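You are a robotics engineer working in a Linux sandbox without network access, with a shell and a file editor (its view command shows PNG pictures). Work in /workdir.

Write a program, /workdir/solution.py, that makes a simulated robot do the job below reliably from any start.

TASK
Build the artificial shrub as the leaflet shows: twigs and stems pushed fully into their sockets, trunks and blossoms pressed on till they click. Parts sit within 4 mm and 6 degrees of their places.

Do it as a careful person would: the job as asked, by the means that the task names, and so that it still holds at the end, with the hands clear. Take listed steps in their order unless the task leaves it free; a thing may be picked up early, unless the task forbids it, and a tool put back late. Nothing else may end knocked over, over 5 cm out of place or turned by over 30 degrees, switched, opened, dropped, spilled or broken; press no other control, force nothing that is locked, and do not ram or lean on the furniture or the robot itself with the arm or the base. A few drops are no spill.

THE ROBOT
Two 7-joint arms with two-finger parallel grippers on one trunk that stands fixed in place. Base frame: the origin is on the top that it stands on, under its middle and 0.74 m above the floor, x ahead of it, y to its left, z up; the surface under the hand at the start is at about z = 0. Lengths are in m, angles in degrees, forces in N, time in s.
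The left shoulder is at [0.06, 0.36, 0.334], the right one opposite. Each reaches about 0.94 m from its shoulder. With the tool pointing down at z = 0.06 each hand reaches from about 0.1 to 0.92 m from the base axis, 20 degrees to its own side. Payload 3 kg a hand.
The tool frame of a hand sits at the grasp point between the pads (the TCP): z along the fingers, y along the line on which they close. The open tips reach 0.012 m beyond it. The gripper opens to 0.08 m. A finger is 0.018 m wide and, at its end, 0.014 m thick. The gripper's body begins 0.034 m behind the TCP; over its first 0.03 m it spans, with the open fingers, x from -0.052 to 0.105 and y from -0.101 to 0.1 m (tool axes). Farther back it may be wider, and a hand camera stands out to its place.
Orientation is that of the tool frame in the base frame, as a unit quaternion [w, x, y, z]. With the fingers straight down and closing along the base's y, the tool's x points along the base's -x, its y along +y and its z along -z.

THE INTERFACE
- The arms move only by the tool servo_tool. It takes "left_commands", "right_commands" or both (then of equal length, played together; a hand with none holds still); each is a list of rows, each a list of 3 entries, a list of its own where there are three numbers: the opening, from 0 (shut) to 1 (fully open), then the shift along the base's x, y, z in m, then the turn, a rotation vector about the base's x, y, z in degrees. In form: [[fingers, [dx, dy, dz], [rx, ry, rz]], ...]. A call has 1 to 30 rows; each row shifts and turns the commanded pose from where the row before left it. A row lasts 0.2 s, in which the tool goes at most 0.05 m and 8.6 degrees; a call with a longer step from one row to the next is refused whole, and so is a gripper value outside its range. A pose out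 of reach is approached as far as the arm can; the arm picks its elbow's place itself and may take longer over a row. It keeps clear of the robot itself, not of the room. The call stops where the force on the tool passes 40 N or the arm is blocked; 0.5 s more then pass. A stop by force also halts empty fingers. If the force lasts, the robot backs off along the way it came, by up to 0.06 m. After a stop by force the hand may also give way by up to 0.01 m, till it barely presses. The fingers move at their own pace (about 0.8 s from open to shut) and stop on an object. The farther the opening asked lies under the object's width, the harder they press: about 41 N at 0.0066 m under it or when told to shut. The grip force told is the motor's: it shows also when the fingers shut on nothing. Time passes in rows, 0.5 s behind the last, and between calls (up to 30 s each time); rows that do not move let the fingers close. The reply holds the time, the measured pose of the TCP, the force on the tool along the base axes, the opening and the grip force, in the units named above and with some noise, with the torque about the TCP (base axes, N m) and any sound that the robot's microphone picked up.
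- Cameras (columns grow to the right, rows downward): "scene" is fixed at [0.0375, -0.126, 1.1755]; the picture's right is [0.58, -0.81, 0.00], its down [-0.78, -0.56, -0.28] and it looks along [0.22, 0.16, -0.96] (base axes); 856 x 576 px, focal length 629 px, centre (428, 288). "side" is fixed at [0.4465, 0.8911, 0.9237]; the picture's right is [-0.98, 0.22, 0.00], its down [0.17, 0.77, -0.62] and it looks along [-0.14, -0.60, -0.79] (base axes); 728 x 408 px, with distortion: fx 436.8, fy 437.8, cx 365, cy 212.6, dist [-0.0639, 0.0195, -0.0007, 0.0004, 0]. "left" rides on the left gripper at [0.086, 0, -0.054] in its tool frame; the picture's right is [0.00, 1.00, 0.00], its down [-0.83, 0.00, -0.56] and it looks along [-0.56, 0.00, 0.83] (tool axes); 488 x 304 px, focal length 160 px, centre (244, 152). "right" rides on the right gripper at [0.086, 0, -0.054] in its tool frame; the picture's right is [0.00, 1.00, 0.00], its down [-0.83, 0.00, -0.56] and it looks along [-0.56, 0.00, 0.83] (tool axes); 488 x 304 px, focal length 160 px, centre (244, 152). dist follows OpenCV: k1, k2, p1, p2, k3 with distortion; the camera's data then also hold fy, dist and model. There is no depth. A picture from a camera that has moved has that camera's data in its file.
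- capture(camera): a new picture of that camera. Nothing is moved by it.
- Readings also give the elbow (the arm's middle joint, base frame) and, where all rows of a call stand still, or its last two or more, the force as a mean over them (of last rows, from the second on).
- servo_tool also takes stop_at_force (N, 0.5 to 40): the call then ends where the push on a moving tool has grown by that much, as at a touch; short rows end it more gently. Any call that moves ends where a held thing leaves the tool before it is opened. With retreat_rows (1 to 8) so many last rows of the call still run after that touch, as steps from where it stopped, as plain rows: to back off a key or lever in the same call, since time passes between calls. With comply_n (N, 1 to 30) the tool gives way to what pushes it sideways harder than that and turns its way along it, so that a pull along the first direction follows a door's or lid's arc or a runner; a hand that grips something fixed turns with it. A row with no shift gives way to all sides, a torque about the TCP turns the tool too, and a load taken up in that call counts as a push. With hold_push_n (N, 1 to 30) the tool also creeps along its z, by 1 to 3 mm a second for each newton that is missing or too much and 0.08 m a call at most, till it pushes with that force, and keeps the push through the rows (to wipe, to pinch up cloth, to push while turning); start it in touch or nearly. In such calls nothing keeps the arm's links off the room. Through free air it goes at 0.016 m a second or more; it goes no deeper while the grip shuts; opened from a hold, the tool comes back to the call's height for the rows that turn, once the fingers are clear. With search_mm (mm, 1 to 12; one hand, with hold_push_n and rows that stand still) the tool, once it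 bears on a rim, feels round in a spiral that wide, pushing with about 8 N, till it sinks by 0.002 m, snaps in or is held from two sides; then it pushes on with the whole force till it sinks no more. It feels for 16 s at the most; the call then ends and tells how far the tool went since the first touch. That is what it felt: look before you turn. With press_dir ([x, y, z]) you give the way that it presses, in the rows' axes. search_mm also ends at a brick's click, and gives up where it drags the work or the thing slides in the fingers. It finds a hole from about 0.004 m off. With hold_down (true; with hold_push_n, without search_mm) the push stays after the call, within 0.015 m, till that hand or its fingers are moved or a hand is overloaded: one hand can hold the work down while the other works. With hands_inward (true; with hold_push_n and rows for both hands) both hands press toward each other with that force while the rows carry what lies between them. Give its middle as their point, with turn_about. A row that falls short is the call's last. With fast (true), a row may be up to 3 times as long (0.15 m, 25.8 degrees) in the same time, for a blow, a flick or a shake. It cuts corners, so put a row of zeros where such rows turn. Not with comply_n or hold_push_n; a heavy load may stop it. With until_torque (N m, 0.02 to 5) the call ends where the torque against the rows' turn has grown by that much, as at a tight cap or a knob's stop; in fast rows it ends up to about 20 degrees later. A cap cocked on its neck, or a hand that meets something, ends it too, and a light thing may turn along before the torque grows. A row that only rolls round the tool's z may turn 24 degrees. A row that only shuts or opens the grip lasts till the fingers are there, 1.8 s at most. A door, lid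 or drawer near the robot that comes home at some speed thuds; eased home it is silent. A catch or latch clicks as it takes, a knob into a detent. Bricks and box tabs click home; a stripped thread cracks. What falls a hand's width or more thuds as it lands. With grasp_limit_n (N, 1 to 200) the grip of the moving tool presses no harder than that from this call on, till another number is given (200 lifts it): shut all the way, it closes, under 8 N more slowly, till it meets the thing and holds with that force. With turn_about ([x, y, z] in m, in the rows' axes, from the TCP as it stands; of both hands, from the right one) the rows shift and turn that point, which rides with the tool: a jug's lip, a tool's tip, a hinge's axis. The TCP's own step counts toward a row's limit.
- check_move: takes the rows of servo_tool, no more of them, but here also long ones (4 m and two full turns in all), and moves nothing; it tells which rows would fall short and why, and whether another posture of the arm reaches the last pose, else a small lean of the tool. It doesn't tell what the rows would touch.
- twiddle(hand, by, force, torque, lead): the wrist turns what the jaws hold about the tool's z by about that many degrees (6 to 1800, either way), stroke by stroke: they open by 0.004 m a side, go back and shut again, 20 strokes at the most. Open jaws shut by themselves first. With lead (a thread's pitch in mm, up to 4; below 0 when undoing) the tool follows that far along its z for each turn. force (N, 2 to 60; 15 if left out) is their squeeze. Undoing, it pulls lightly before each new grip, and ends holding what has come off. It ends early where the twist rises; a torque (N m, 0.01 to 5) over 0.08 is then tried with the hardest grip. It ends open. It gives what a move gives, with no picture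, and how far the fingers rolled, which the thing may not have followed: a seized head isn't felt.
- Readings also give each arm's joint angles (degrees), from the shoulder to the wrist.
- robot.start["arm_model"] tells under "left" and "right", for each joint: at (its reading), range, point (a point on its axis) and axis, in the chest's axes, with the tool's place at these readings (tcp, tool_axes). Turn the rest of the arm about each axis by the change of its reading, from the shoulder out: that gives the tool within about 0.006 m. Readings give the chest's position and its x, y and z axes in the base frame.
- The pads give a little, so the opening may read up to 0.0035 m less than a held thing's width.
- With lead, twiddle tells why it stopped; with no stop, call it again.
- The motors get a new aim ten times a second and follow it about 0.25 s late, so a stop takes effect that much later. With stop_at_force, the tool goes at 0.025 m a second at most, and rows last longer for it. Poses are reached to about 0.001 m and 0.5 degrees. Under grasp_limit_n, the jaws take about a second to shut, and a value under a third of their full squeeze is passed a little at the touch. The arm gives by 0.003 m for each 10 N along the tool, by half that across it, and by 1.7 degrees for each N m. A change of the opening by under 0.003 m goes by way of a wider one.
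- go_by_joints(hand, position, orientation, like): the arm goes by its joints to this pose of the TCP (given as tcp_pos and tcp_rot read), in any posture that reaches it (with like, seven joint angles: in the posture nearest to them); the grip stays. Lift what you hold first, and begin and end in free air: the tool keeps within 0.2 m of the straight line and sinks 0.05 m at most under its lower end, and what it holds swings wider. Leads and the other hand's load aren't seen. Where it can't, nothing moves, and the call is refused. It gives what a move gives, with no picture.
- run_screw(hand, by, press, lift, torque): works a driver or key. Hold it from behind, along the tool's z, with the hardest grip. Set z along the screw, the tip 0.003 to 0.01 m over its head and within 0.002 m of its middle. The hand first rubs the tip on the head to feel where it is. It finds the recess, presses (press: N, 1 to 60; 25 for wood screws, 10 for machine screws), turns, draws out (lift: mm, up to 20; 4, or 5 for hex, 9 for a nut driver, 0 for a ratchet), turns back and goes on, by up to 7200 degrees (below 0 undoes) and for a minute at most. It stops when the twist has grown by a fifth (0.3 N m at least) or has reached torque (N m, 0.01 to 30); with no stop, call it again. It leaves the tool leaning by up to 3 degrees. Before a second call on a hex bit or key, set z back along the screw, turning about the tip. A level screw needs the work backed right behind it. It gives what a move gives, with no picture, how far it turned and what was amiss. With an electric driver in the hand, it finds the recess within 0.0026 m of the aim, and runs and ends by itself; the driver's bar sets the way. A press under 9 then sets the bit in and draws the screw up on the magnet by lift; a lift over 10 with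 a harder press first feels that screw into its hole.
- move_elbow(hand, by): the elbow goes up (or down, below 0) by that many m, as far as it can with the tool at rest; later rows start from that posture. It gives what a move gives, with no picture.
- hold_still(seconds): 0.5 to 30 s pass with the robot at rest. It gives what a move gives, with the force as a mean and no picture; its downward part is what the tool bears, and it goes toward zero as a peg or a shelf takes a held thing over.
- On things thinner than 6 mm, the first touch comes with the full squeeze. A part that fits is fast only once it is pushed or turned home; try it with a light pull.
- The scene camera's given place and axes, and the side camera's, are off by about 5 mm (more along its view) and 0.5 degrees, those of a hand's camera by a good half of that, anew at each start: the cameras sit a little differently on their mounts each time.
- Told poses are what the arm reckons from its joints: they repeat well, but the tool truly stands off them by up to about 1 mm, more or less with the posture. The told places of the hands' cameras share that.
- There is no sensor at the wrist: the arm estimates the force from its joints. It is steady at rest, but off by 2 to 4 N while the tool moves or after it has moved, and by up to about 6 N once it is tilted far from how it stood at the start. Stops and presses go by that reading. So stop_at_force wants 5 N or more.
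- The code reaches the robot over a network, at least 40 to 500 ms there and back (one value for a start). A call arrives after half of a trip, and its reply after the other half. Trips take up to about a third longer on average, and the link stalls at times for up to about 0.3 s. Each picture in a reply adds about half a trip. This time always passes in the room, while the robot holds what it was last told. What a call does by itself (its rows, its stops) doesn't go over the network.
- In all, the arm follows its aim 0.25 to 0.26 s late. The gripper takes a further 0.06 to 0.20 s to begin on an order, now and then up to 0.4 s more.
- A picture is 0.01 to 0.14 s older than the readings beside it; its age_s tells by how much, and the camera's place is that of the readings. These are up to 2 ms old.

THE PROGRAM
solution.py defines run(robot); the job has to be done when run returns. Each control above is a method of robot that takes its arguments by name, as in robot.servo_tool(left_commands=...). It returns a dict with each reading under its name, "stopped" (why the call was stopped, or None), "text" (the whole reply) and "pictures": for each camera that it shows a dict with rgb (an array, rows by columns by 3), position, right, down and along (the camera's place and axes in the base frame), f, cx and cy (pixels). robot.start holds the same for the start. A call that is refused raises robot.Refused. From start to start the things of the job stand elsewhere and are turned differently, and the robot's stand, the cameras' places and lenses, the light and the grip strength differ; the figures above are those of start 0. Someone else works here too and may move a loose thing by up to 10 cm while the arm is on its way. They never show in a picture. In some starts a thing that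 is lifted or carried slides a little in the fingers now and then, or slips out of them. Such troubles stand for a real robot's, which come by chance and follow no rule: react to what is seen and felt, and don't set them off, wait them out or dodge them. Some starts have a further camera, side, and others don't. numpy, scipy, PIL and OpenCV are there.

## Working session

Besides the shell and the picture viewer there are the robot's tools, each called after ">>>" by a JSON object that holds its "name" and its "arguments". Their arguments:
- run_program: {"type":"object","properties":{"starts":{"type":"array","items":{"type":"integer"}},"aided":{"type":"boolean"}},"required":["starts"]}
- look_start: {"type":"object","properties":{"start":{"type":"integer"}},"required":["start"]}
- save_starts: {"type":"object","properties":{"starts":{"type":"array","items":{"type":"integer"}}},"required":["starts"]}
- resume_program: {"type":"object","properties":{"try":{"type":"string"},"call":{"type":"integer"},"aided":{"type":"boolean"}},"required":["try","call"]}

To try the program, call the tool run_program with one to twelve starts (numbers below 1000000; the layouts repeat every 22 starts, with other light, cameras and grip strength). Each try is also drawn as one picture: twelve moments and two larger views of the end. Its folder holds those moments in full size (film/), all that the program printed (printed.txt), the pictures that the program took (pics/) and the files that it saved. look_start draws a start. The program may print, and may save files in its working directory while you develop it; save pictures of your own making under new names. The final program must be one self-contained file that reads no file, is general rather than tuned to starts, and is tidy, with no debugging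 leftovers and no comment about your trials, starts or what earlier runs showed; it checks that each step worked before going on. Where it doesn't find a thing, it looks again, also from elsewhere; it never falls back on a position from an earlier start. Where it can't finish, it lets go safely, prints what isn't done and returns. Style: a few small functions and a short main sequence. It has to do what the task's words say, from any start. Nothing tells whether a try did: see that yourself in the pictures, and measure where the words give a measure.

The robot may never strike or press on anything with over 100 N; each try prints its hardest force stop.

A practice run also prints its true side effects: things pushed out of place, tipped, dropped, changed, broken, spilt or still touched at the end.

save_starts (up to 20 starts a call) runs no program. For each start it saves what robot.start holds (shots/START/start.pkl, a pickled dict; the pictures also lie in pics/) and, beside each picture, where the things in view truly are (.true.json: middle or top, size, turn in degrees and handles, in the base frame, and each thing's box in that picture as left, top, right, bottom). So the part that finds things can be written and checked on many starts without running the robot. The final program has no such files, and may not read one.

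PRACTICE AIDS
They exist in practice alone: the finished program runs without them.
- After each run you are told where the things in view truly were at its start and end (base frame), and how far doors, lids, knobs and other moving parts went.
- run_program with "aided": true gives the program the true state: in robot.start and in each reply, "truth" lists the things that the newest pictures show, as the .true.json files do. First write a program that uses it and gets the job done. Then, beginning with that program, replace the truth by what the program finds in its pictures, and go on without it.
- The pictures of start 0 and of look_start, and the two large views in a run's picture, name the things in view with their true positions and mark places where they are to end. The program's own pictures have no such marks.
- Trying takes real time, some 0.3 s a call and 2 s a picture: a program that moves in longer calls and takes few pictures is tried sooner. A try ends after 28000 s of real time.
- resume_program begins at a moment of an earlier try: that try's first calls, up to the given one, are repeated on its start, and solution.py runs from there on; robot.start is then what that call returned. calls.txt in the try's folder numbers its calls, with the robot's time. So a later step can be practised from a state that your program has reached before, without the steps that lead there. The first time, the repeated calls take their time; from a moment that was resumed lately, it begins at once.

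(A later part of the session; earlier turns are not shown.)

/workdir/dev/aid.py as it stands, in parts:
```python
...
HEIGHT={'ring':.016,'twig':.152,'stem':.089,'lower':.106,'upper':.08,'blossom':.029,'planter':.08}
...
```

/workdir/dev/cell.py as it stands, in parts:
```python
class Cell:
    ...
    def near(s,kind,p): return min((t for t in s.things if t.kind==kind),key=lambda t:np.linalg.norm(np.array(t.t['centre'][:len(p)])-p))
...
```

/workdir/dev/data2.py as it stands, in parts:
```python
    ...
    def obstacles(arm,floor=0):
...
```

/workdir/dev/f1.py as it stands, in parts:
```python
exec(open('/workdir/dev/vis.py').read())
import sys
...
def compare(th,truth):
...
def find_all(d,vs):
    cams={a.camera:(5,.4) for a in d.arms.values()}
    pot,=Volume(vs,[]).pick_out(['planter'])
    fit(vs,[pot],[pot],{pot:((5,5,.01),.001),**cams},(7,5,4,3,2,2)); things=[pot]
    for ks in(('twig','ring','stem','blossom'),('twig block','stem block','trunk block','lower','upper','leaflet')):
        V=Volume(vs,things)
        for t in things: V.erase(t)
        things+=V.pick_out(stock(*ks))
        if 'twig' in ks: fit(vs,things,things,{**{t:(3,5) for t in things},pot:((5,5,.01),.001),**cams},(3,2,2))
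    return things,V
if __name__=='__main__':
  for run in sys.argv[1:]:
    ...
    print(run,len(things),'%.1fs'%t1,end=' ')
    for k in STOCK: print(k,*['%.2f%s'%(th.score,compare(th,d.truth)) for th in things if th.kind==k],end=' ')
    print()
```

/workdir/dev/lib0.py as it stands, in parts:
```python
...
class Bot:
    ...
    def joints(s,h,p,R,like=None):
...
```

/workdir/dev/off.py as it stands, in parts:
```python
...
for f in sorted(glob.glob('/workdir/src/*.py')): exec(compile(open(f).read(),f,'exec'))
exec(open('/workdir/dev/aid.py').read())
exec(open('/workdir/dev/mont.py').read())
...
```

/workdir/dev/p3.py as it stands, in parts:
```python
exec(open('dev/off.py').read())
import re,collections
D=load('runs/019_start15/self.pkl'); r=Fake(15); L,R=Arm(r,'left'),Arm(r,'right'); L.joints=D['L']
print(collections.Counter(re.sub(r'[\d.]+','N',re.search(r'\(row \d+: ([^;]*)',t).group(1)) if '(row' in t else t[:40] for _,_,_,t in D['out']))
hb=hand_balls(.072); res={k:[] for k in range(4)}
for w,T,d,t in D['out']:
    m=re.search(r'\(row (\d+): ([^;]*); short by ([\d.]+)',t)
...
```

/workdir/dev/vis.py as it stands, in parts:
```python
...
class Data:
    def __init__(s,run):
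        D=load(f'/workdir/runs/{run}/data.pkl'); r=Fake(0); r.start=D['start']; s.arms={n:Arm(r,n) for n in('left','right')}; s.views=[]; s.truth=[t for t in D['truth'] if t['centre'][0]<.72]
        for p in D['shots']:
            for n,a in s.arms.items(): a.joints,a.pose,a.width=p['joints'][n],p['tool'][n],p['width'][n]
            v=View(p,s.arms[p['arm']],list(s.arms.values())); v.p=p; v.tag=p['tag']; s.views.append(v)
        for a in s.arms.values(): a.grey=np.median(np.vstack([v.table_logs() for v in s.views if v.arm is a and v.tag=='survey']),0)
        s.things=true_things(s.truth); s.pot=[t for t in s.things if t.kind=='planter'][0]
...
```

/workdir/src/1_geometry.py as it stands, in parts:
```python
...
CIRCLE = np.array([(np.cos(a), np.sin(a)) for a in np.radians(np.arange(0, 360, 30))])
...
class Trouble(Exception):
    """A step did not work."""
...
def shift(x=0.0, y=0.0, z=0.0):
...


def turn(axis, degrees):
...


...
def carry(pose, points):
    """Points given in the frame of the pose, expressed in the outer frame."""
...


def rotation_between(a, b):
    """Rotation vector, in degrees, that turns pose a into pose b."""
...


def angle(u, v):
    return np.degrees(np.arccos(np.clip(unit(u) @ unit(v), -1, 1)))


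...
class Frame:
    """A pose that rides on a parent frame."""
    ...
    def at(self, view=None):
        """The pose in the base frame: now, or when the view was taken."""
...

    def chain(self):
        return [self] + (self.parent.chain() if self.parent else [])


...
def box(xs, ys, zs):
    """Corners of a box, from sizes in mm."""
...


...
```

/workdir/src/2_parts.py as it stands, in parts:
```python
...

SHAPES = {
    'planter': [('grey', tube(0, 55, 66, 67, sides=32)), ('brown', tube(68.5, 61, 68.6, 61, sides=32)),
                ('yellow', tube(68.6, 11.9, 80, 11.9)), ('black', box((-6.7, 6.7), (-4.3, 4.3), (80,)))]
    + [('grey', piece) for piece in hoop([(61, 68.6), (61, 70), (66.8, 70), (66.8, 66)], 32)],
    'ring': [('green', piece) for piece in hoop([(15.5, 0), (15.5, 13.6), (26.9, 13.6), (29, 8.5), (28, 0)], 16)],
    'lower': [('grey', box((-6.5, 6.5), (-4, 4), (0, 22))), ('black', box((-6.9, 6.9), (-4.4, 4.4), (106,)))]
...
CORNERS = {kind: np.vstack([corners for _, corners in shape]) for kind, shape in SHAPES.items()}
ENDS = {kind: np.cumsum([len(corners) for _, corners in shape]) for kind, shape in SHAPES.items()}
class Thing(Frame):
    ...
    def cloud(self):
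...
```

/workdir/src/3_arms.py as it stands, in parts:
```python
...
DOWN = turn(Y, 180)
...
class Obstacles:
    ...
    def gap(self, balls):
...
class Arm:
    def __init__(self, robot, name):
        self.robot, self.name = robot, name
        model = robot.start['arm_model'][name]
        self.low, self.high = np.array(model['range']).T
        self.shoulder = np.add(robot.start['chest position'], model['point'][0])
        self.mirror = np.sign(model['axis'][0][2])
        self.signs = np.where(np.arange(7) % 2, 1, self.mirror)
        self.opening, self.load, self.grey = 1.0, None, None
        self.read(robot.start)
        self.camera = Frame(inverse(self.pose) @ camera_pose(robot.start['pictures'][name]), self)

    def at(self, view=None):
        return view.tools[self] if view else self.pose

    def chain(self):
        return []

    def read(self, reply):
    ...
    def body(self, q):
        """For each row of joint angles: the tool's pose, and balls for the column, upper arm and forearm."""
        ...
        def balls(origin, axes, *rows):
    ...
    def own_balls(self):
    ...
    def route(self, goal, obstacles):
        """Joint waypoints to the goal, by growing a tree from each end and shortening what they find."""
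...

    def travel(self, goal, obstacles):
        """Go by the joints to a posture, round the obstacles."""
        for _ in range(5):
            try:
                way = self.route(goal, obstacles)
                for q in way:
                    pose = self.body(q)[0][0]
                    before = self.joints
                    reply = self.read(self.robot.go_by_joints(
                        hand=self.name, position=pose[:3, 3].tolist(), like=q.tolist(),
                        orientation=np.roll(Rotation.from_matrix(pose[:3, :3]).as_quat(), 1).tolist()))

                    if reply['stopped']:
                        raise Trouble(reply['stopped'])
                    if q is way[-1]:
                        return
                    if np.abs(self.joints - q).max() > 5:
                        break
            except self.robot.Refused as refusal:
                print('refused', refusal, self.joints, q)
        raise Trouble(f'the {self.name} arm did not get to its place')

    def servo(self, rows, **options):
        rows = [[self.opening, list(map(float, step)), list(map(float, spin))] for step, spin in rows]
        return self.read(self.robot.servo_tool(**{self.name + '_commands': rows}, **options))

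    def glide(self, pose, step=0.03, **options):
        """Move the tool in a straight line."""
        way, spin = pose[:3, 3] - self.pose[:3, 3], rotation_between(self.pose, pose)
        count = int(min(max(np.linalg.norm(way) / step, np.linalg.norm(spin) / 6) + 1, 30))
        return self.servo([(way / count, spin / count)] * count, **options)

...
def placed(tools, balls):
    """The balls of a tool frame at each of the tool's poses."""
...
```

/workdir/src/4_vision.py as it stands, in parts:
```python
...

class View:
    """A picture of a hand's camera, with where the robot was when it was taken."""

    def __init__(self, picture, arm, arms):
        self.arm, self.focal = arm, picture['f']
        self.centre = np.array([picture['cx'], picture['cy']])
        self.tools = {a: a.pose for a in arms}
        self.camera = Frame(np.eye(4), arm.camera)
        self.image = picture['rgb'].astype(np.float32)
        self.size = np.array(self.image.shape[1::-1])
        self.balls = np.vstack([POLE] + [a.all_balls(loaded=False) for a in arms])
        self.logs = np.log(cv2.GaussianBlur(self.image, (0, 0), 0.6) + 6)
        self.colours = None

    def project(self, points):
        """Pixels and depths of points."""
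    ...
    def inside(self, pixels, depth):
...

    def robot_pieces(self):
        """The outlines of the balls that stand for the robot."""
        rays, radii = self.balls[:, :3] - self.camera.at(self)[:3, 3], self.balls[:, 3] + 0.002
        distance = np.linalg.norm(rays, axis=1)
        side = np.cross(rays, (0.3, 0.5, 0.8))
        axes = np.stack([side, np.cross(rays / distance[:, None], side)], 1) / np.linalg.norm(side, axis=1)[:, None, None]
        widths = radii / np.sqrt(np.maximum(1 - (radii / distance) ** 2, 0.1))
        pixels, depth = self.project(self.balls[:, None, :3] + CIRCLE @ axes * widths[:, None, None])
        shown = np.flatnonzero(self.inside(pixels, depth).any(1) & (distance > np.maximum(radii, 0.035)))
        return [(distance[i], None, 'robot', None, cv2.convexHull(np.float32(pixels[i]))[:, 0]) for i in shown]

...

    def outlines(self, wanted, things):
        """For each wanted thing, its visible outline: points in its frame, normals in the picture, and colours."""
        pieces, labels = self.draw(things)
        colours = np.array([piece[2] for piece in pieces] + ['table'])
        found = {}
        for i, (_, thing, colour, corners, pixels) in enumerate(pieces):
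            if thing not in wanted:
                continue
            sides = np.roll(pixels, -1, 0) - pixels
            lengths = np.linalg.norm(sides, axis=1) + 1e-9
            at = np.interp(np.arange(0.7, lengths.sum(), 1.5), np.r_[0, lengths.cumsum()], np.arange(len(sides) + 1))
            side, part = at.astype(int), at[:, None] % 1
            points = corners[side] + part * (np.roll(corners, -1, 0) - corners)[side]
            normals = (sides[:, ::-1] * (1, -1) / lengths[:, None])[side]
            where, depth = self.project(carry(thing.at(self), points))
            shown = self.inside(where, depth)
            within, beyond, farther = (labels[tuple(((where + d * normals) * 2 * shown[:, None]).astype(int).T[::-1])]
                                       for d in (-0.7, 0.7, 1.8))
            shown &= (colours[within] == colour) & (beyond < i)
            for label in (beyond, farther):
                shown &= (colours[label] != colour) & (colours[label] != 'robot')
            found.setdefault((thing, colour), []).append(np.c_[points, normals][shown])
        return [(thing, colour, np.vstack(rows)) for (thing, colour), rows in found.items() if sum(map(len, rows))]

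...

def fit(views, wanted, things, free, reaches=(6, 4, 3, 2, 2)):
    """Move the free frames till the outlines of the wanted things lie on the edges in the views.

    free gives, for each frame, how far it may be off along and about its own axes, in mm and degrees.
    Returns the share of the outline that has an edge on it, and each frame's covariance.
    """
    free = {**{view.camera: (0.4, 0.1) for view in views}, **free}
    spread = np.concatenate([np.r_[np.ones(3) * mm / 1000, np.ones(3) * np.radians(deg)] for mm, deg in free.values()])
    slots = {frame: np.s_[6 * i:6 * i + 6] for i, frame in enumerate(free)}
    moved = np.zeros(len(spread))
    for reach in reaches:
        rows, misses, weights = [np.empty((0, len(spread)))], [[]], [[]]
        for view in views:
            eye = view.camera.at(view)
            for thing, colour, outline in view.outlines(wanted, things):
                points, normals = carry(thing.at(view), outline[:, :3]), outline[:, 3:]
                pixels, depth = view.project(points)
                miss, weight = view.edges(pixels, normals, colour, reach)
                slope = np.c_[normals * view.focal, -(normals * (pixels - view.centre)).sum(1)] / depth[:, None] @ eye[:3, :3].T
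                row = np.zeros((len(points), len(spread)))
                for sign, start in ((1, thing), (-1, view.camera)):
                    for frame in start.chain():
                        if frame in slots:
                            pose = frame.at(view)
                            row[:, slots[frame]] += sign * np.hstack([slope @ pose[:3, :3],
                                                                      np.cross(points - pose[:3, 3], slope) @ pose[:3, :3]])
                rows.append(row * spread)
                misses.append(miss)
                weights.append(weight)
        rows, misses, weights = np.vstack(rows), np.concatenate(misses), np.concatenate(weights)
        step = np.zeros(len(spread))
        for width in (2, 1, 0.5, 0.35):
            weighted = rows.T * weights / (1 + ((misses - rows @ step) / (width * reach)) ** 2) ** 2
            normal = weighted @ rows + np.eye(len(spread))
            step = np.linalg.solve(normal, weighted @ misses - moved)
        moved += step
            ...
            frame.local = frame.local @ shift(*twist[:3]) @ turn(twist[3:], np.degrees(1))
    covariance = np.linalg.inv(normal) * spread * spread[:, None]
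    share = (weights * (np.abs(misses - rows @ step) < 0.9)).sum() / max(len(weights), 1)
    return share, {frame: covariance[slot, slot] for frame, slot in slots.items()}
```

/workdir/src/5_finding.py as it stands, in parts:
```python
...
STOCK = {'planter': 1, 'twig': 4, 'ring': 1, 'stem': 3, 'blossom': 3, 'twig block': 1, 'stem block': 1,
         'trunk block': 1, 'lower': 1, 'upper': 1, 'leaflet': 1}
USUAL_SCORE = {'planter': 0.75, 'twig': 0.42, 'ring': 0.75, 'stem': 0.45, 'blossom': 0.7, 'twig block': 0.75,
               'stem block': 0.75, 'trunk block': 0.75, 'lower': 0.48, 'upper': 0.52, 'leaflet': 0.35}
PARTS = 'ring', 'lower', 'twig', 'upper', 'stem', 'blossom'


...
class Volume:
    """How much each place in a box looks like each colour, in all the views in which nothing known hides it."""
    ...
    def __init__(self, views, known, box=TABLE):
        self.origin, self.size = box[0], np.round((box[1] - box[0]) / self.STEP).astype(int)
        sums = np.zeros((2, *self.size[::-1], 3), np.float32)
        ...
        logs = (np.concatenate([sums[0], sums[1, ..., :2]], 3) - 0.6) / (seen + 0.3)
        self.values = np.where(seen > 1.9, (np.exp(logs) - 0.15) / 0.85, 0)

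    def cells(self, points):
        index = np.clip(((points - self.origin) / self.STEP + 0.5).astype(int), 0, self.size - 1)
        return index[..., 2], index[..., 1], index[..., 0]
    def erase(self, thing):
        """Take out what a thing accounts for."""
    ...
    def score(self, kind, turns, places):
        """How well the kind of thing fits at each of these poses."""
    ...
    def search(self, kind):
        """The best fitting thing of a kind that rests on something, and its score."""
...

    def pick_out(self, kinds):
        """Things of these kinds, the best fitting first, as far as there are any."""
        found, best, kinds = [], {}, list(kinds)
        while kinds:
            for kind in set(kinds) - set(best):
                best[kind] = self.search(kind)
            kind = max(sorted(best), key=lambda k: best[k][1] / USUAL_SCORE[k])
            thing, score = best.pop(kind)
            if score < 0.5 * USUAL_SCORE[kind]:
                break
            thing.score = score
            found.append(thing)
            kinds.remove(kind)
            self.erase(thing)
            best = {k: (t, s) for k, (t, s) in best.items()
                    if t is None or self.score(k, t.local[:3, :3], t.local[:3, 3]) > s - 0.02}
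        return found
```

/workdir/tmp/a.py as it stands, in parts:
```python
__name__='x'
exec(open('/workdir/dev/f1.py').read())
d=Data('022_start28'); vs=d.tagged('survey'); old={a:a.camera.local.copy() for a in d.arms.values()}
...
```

```bash
cd /workdir
python3 - <<'E'
s=open('src/1_geometry.py').read()
s=s.replace('''    def chain(self):
        return [self] + (self.parent.chain() if self.parent else [])
''','''    def chain(self, view=None):
        """This frame and those that it rides on, each with its pose."""
        return [(self, self.at(view))] + (self.parent.chain(view) if self.parent else [])
''')
s=s.replace('''def angle(u, v):''','''def twist_of(pose):
    return np.r_[pose[:3, 3], Rotation.from_matrix(pose[:3, :3]).as_rotvec()]


def angle(u, v):''')
open('src/1_geometry.py','w').write(s)

s=open('src/3_arms.py').read()
s=s.replace('''        self.opening, self.load, self.grey = 1.0, None, None
''','''        self.opening, self.load, self.grey, self.slack = 1.0, None, None, Frame(np.eye(4))
''')
s=s.replace('''        return view.tools[self] if view else self.pose

    def chain(self):
        return []
''','''        """The tool's true pose: the told one, with the slack by which it is off in this posture."""
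        pose, slack = view.tools[self] if view else (self.pose, self.slack)
        return pose @ slack.local

    def chain(self, view=None):
        return [(view.tools[self][1] if view else self.slack, self.at(view))]
''')
a=s.index("    def travel("); b=s.index("    def servo(")
s=s[:a]+'''    def hop(self, q):
        pose = self.body(q)[0][0]
        self.slack = Frame(np.eye(4))
        reply = self.read(self.robot.go_by_joints(
            hand=self.name, position=pose[:3, 3].tolist(), like=q.tolist(),
            orientation=np.roll(Rotation.from_matrix(pose[:3, :3]).as_quat(), 1).tolist()))
        if reply['stopped']:
            raise Trouble(reply['stopped'])

    def travel(self, goal, obstacles):
        """Go by the joints to a posture, round the obstacles, in shorter hops where they are near."""
        for _ in range(6):
            try:
                way = self.route(goal, obstacles)
                while way and np.abs(way[0] - self.joints).max() > 0.5:
                    path = np.linspace(self.joints, way[0], 12)
                    room = obstacles.gap(placed(self.body(path)[0], self.own_balls()))
                    allowed = np.abs(path - path[0]).max(1) < 25 + 1200 * np.minimum.accumulate(room)
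                    q = path[max(allowed.sum() - 1, 1)]
                    self.hop(q)
                    if np.abs(q - way[0]).max() < 0.01:
                        way.pop(0)
                    if way and np.abs(self.joints - q).max() > 8:
                        log('off', self.name, q.round(), self.joints.round())  #dbg
                        break
                else:
                    return
            except self.robot.Refused as refusal:
                log('refused', refusal, self.joints, q.round())  #dbg
                continue
        raise Trouble(f'the {self.name} arm did not get to its place')

'''+s[b:]
s=s.replace("way, spin = pose[:3, 3] - self.pose[:3, 3], rotation_between(self.pose, pose)","way, spin = pose[:3, 3] - self.at()[:3, 3], rotation_between(self.at(), pose)")
open('src/3_arms.py','w').write(s)

s=open('src/4_vision.py').read()
s=s.replace('''        self.tools = {a: a.pose for a in arms}
        self.camera = Frame(np.eye(4), arm.camera)
''','''        self.tools, self.camera = {a: (a.pose, a.slack) for a in arms}, arm.camera
''')
a=s.index("    def robot_pieces("); b=s.index("    def outlines(")
s=s[:a]+'''    def robot_pieces(self, window):
        """The outlines of the balls that stand for the robot."""
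        rays, radii = self.balls[:, :3] - self.camera.at(self)[:3, 3], self.balls[:, 3] + 0.002
        distance = np.linalg.norm(rays, axis=1)
        side = np.cross(rays, (0.3, 0.5, 0.8))
        axes = np.stack([side, np.cross(rays / distance[:, None], side)], 1) / np.linalg.norm(side, axis=1)[:, None, None]
        widths = radii / np.sqrt(np.maximum(1 - (radii / distance) ** 2, 0.1))
        pixels, depth = self.project(self.balls[:, None, :3] + CIRCLE @ axes * widths[:, None, None])
        shown = overlaps(pixels, window) & (depth.max(1) > 0.02) & (distance > np.maximum(radii, 0.035))
        return [(distance[i], None, 'robot', None, cv2.convexHull(np.float32(pixels[i]))[:, 0])
                for i in np.flatnonzero(shown)]

    def draw(self, things, window=None):
        """The pieces of the things from far to near, and a double-size map of which one each pixel shows."""
        window = (0, self.size) if window is None else window
        pieces, eye = self.robot_pieces(window), self.camera.at(self)[:3, 3]
        for thing in things:
            points = carry(thing.at(self), CORNERS[thing.kind])
            pixels, depth = self.project(points)
            if not overlaps(pixels, window):
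                continue
            distance = np.linalg.norm(points - eye, axis=1)
            for (colour, corners), end in zip(SHAPES[thing.kind], ENDS[thing.kind]):
                own = np.s_[end - len(corners):end]
                if depth[own].min() > 0.012 and corners[:, 2].max() > thing.sunk:
                    hull = cv2.convexHull(pixels[own].astype(np.float32), returnPoints=False)[:, 0]
                    far = distance[own].mean() if thing.kind in PARTS else distance[own].max()
                    pieces.append((far, thing, colour, corners[hull], pixels[own][hull]))
        pieces.sort(key=lambda piece: -piece[0])
        labels = np.full(2 * self.size[::-1], -1, np.int16)
        for i, piece in enumerate(pieces):
            cv2.fillConvexPoly(labels, np.round(piece[4] * 16 - 4).astype(np.int32), i, shift=3)
        return pieces, labels

'''+s[b:]
s=s.replace('''        pieces, labels = self.draw(things)
        colours =''','''        pixels, depth = self.project(np.vstack([carry(thing.at(self), CORNERS[thing.kind]) for thing in wanted]))
        pixels = pixels[self.inside(pixels, depth)]
        if not len(pixels):
            return []
        pieces, labels = self.draw(things, (pixels.min(0) - 9, pixels.max(0) + 9))
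        colours =''')
s=s.replace('''class View:''','''def overlaps(pixels, window):
    return ((pixels.max(-2) > window[0]) & (pixels.min(-2) < window[1])).all(-1)


class View:''')
s=s.replace('''    free = {**{view.camera: (0.4, 0.1) for view in views}, **free}
''','''    slacks = {slack: (0.5, 0.1) for view in views for _, slack in view.tools.values() if with_slack}
    free = {**slacks, **free}
''').replace("reaches=(6, 4, 3, 2, 2)):","reaches=(6, 4, 3, 2, 2), with_slack=True):")
s=s.replace("    moved = np.zeros(len(spread))\n","    moved = np.concatenate([twist_of(frame.local) * (frame in slacks) for frame in free]) / spread\n")
s=s.replace('''                    for frame in start.chain():
                        if frame in slots:
                            pose = frame.at(view)
''','''                    for frame, pose in start.chain(view):
                        if frame in slots:
''')
s=s.replace('''    covariance = np.linalg.inv(normal) * spread * spread[:, None]
    share = (weights * (np.abs(misses - rows @ step) < 0.9)).sum() / max(len(weights), 1)
    return share, {frame: covariance[slot, slot] for frame, slot in slots.items()}
''','''    return (weights * (np.abs(misses - rows @ step) < 0.9)).sum() / (len(weights) + 20)


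def settle(views, thing, things, guesses=(), spread=(4, 6)):
    """Fit a thing from its own pose and from each guess, keep the best fit and return its share."""
    tried = []
    for local in [thing.local, *guesses]:
        thing.local = local
        tried.append((fit(views, [thing], things, {thing: spread}, (4, 3, 2), with_slack=False), thing.local))
    log('    settle', thing.kind, np.round([t[0] for t in tried], 2))  #dbg
    share, thing.local = max(tried, key=lambda result: result[0])
    return share


''').replace("Returns the share of the outline that has an edge on it, and each frame's covariance.","Returns the share of the outline that has an edge on it.")
open('src/4_vision.py','w').write(s)

s=open('src/2_parts.py').read()
s=s.replace("SHAPES = {","PARTS = 'ring', 'lower', 'twig', 'upper', 'stem', 'blossom'\nSHAPES = {")
open('src/2_parts.py','w').write(s)

s=open('src/5_finding.py').read()
s=s.replace("PARTS = 'ring', 'lower', 'twig', 'upper', 'stem', 'blossom'\n",'''LOOK_ALIKES = {'twig': [turn(Z, 90) @ shift(z=z) for z in (-0.018, 0.018)], 'stem': [turn(Z, 90)], 'lower': [turn(Z, 90)],
               'blossom': [shift(z=0.036) @ DOWN]}
''')
s=s.replace("        self.origin, self.size = box[0]","        self.views, self.known = views, list(known)\n        self.origin, self.size = box[0]")
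s=s.replace("(np.exp(logs) - 0.15) / 0.85, 0)\n","(np.exp(logs) - 0.15) / 0.85, 0)\n        for thing in known:\n            self.erase(thing)\n")
a=s.index("    def pick_out(")
s=s[:a]+'''    def pick_out(self, kinds):
        """Things of these kinds, the best fitting first, as far as the edges in the views bear them out."""
        found, best, kinds = [], {}, list(kinds)
        for _ in range(len(kinds) + 6):
            best.update({kind: self.search(kind) for kind in dict.fromkeys(kinds) if kind not in best})
            kind = max(best, key=lambda k: best[k][1] / USUAL_SCORE[k], default=None)
            if not kind or best[kind][1] < (0.35 if kind in PARTS else 0.5) * USUAL_SCORE[kind]:
                break
            thing, thing.score = best[kind]  #dbg
            thing = best.pop(kind)[0]
            self.erase(thing)
            guesses = [thing.local @ change for change in LOOK_ALIKES.get(kind, ())]
            if kind not in PARTS or settle(nearest(self.views, thing), thing, self.known + found + [thing], guesses) > PLAIN:
                found.append(thing)
                kinds.remove(kind)
            best = {k: (t, s) for k, (t, s) in best.items()
                    if t is None or self.score(k, t.local[:3, :3], t.local[:3, 3]) > s - 0.02}
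        return found


def nearest(views, thing, count=6):
    """The views that show a thing from nearest by."""
    middle = thing.cloud().mean(0)
    showing = [view for view in views if view.inside(*view.project(middle))]
    return sorted(showing, key=lambda view: np.linalg.norm(view.camera.at(view)[:3, 3] - middle))[:count]


'''
s=s.replace("LOOK_ALIKES =","PLAIN = 0.3\nLOOK_ALIKES =",1)
open('src/5_finding.py','w').write(s)
s=open('dev/aid.py').read()
s+='''T0=time.time()
def log(*a): print('%4.0f'%(time.time()-T0),*a,flush=True)
'''
open('dev/aid.py','w').write(s)
s=open('dev/vis.py').read()
s=s.replace("a.joints,a.pose,a.width=p['joints'][n],p['tool'][n],p['width'][n]","a.joints,a.pose,a.width,a.slack=p['joints'][n],p['tool'][n],p['width'][n],Frame(np.eye(4))")
open('dev/vis.py','w').write(s)
s=open('dev/f1.py').read()
s=s.replace("        for t in things: V.erase(t)\n","").replace("if __name__","SH=[]\ndef log(*a): SH.append(a[1][:2]+str(a[2]))\nif __name__")
s=s.replace("""    for k in STOCK: print(k,*['%.2f%s'%(th.score,compare(th,d.truth)) for th in things if th.kind==k],end=' ')
    print()""","""    import re
    for th in things:
        c=compare(th,d.truth); n=[int(x) for x in re.findall(r'-?\\d+',c)]
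        if not n or max(map(abs,n[:3]))>(3 if th.kind in HEIGHT else 7) or abs(n[3])>4 or abs(n[4]-n[5])>3 or n[5]: print(th.kind,'%.2f'%th.score,c,end=' ')
    print(); print('   ',*SH); SH.clear()""")
open('dev/f1.py','w').write(s)
E
export OMP_NUM_THREADS=1 OPENBLAS_NUM_THREADS=1
(python3 dev/f1.py 022_start28 022_start29 021_start20 020_start0 021_start7 022_start2 > tmp/o1 &  python3 dev/f1.py 022_start{13,3,8,11,17} > tmp/o2; wait); cat tmp/o1 tmp/o2 | sed 's/0\././g'
```

```text
022_start28 18 3.1s stem .28 (-0,-2,-0 y-0 t71/72) 
    tw[.82 .4  .4 ] tw[.68 .3  .29] tw[.7  .33 .26] tw[.69 .31 .3 ] bl[.74 .55] bl[.66 .44] bl[.62 .46] ri[.77] st[.7  .52] st[.73 .52] st[.07 .11] st[.45 .36] lo[.83 .19] up[.81]
022_start29 18 25.0s lower .41 (-1,1,1 y0 t112/113) 
    tw[.77 .27 .29] tw[.79 .41 .39] tw[.34 .69 .18] bl[.65 .49] bl[.7 .5] ri[.82] st[.8  .61] bl[.6  .43] st[.73 .48] st[.73 .52] tw[.7  .28 .29] up[.83] lo[.45 .2 ]
021_start20 17 24.8s stem .39 (0,-1,0 y-0 t49/49) 
    st[.73 .52] bl[.84 .65] st[.82 .64] tw[.61 .32 .31] bl[.79 .58] bl[.81 .6 ] tw[.77 .35 .33] tw[.78 .39 .33] ri[.85] tw[.73 .28 .37] st[.74 .52] up[.77] lo[.26 .26] lo[.02 .04] lo[.02 .03] lo[.03 .03]
020_start0 18 26.2s 
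    tw[.86 .36 .4 ] tw[.86 .36 .39] tw[.81 .36 .33] st[.83 .6 ] tw[.84 .41 .33] bl[.8 .6] st[.7 .5] bl[.78 .57] st[.73 .53] bl[.63 .47] ri[.84] up[.83] lo[.7  .16]
021_start7 18 24.5s lower .46 (-1,1,0 y0 t113/113) 
    tw[.81 .27 .32] tw[.83 .42 .38] tw[.76 .34 .35] bl[.75 .59] st[.8  .58] st[.79 .49] bl[.78 .59] bl[.72 .54] ri[.83] st[.75 .55] tw[.72 .3  .33] up[.82] lo[.58 .23]
022_start2 18 37.9s 
    st[.8  .49] tw[.85 .31 .32] st[.8  .55] tw[.8  .33 .32] st[.7  .52] bl[.84 .62] tw[.79 .37 .31] bl[.81 .63] tw[.81 .33 .37] bl[.78 .58] ri[.78] lo[.83 .2 ] up[.81]
022_start13 18 28.5s 
    st[.81 .56] tw[.87 .36 .34] st[.83 .57] tw[.88 .33 .35] bl[.87 .68] tw[.83 .38 .33] st[.85 .65] ri[.83] bl[.77 .59] bl[.85 .67] tw[.84 .4  .38] up[.86] lo[.78 .15]
022_start3 18 27.4s 
    st[.78 .53] st[.77 .55] tw[.88 .35 .34] bl[.83 .63] ri[.81] tw[.8  .33 .36] bl[.8  .58] bl[.77 .57] tw[.81 .39 .37] st[.74 .56] tw[.82 .33 .34] lo[.84 .23] up[.83]
022_start8 18 21.2s 
    tw[.81 .31 .3 ] tw[.82 .38 .34] tw[.82 .37 .37] bl[.75 .56] tw[.35 .8  .17] ri[.77] bl[.57 .44] st[.68 .48] bl[.62 .43] st[.76 .49] st[.66 .48] lo[.74 .18] up[.78]
022_start11 18 29.2s blossom .67 (1,-2,0 y0 t4/0) 
    tw[.74 .29 .27] tw[.75 .34 .29] tw[.32 .69 .17] tw[.74 .33 .29] ri[.81] bl[.59 .43] bl[.62 .43] st[.69 .51] bl[.57 .41] st[.69 .49] st[.58 .37] lo[.74 .16] up[.52]
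022_start17 18 42.5s 
    tw[.73 .34 .26] tw[.77 .35 .27] tw[.72 .31 .31] bl[.55 .39] st[.65 .43] bl[.66 .47] bl[.6  .41] ri[.78] tw[.74 .31 .3 ] st[.63 .43] st[.65 .43] lo[.73 .17] up[.73]
```

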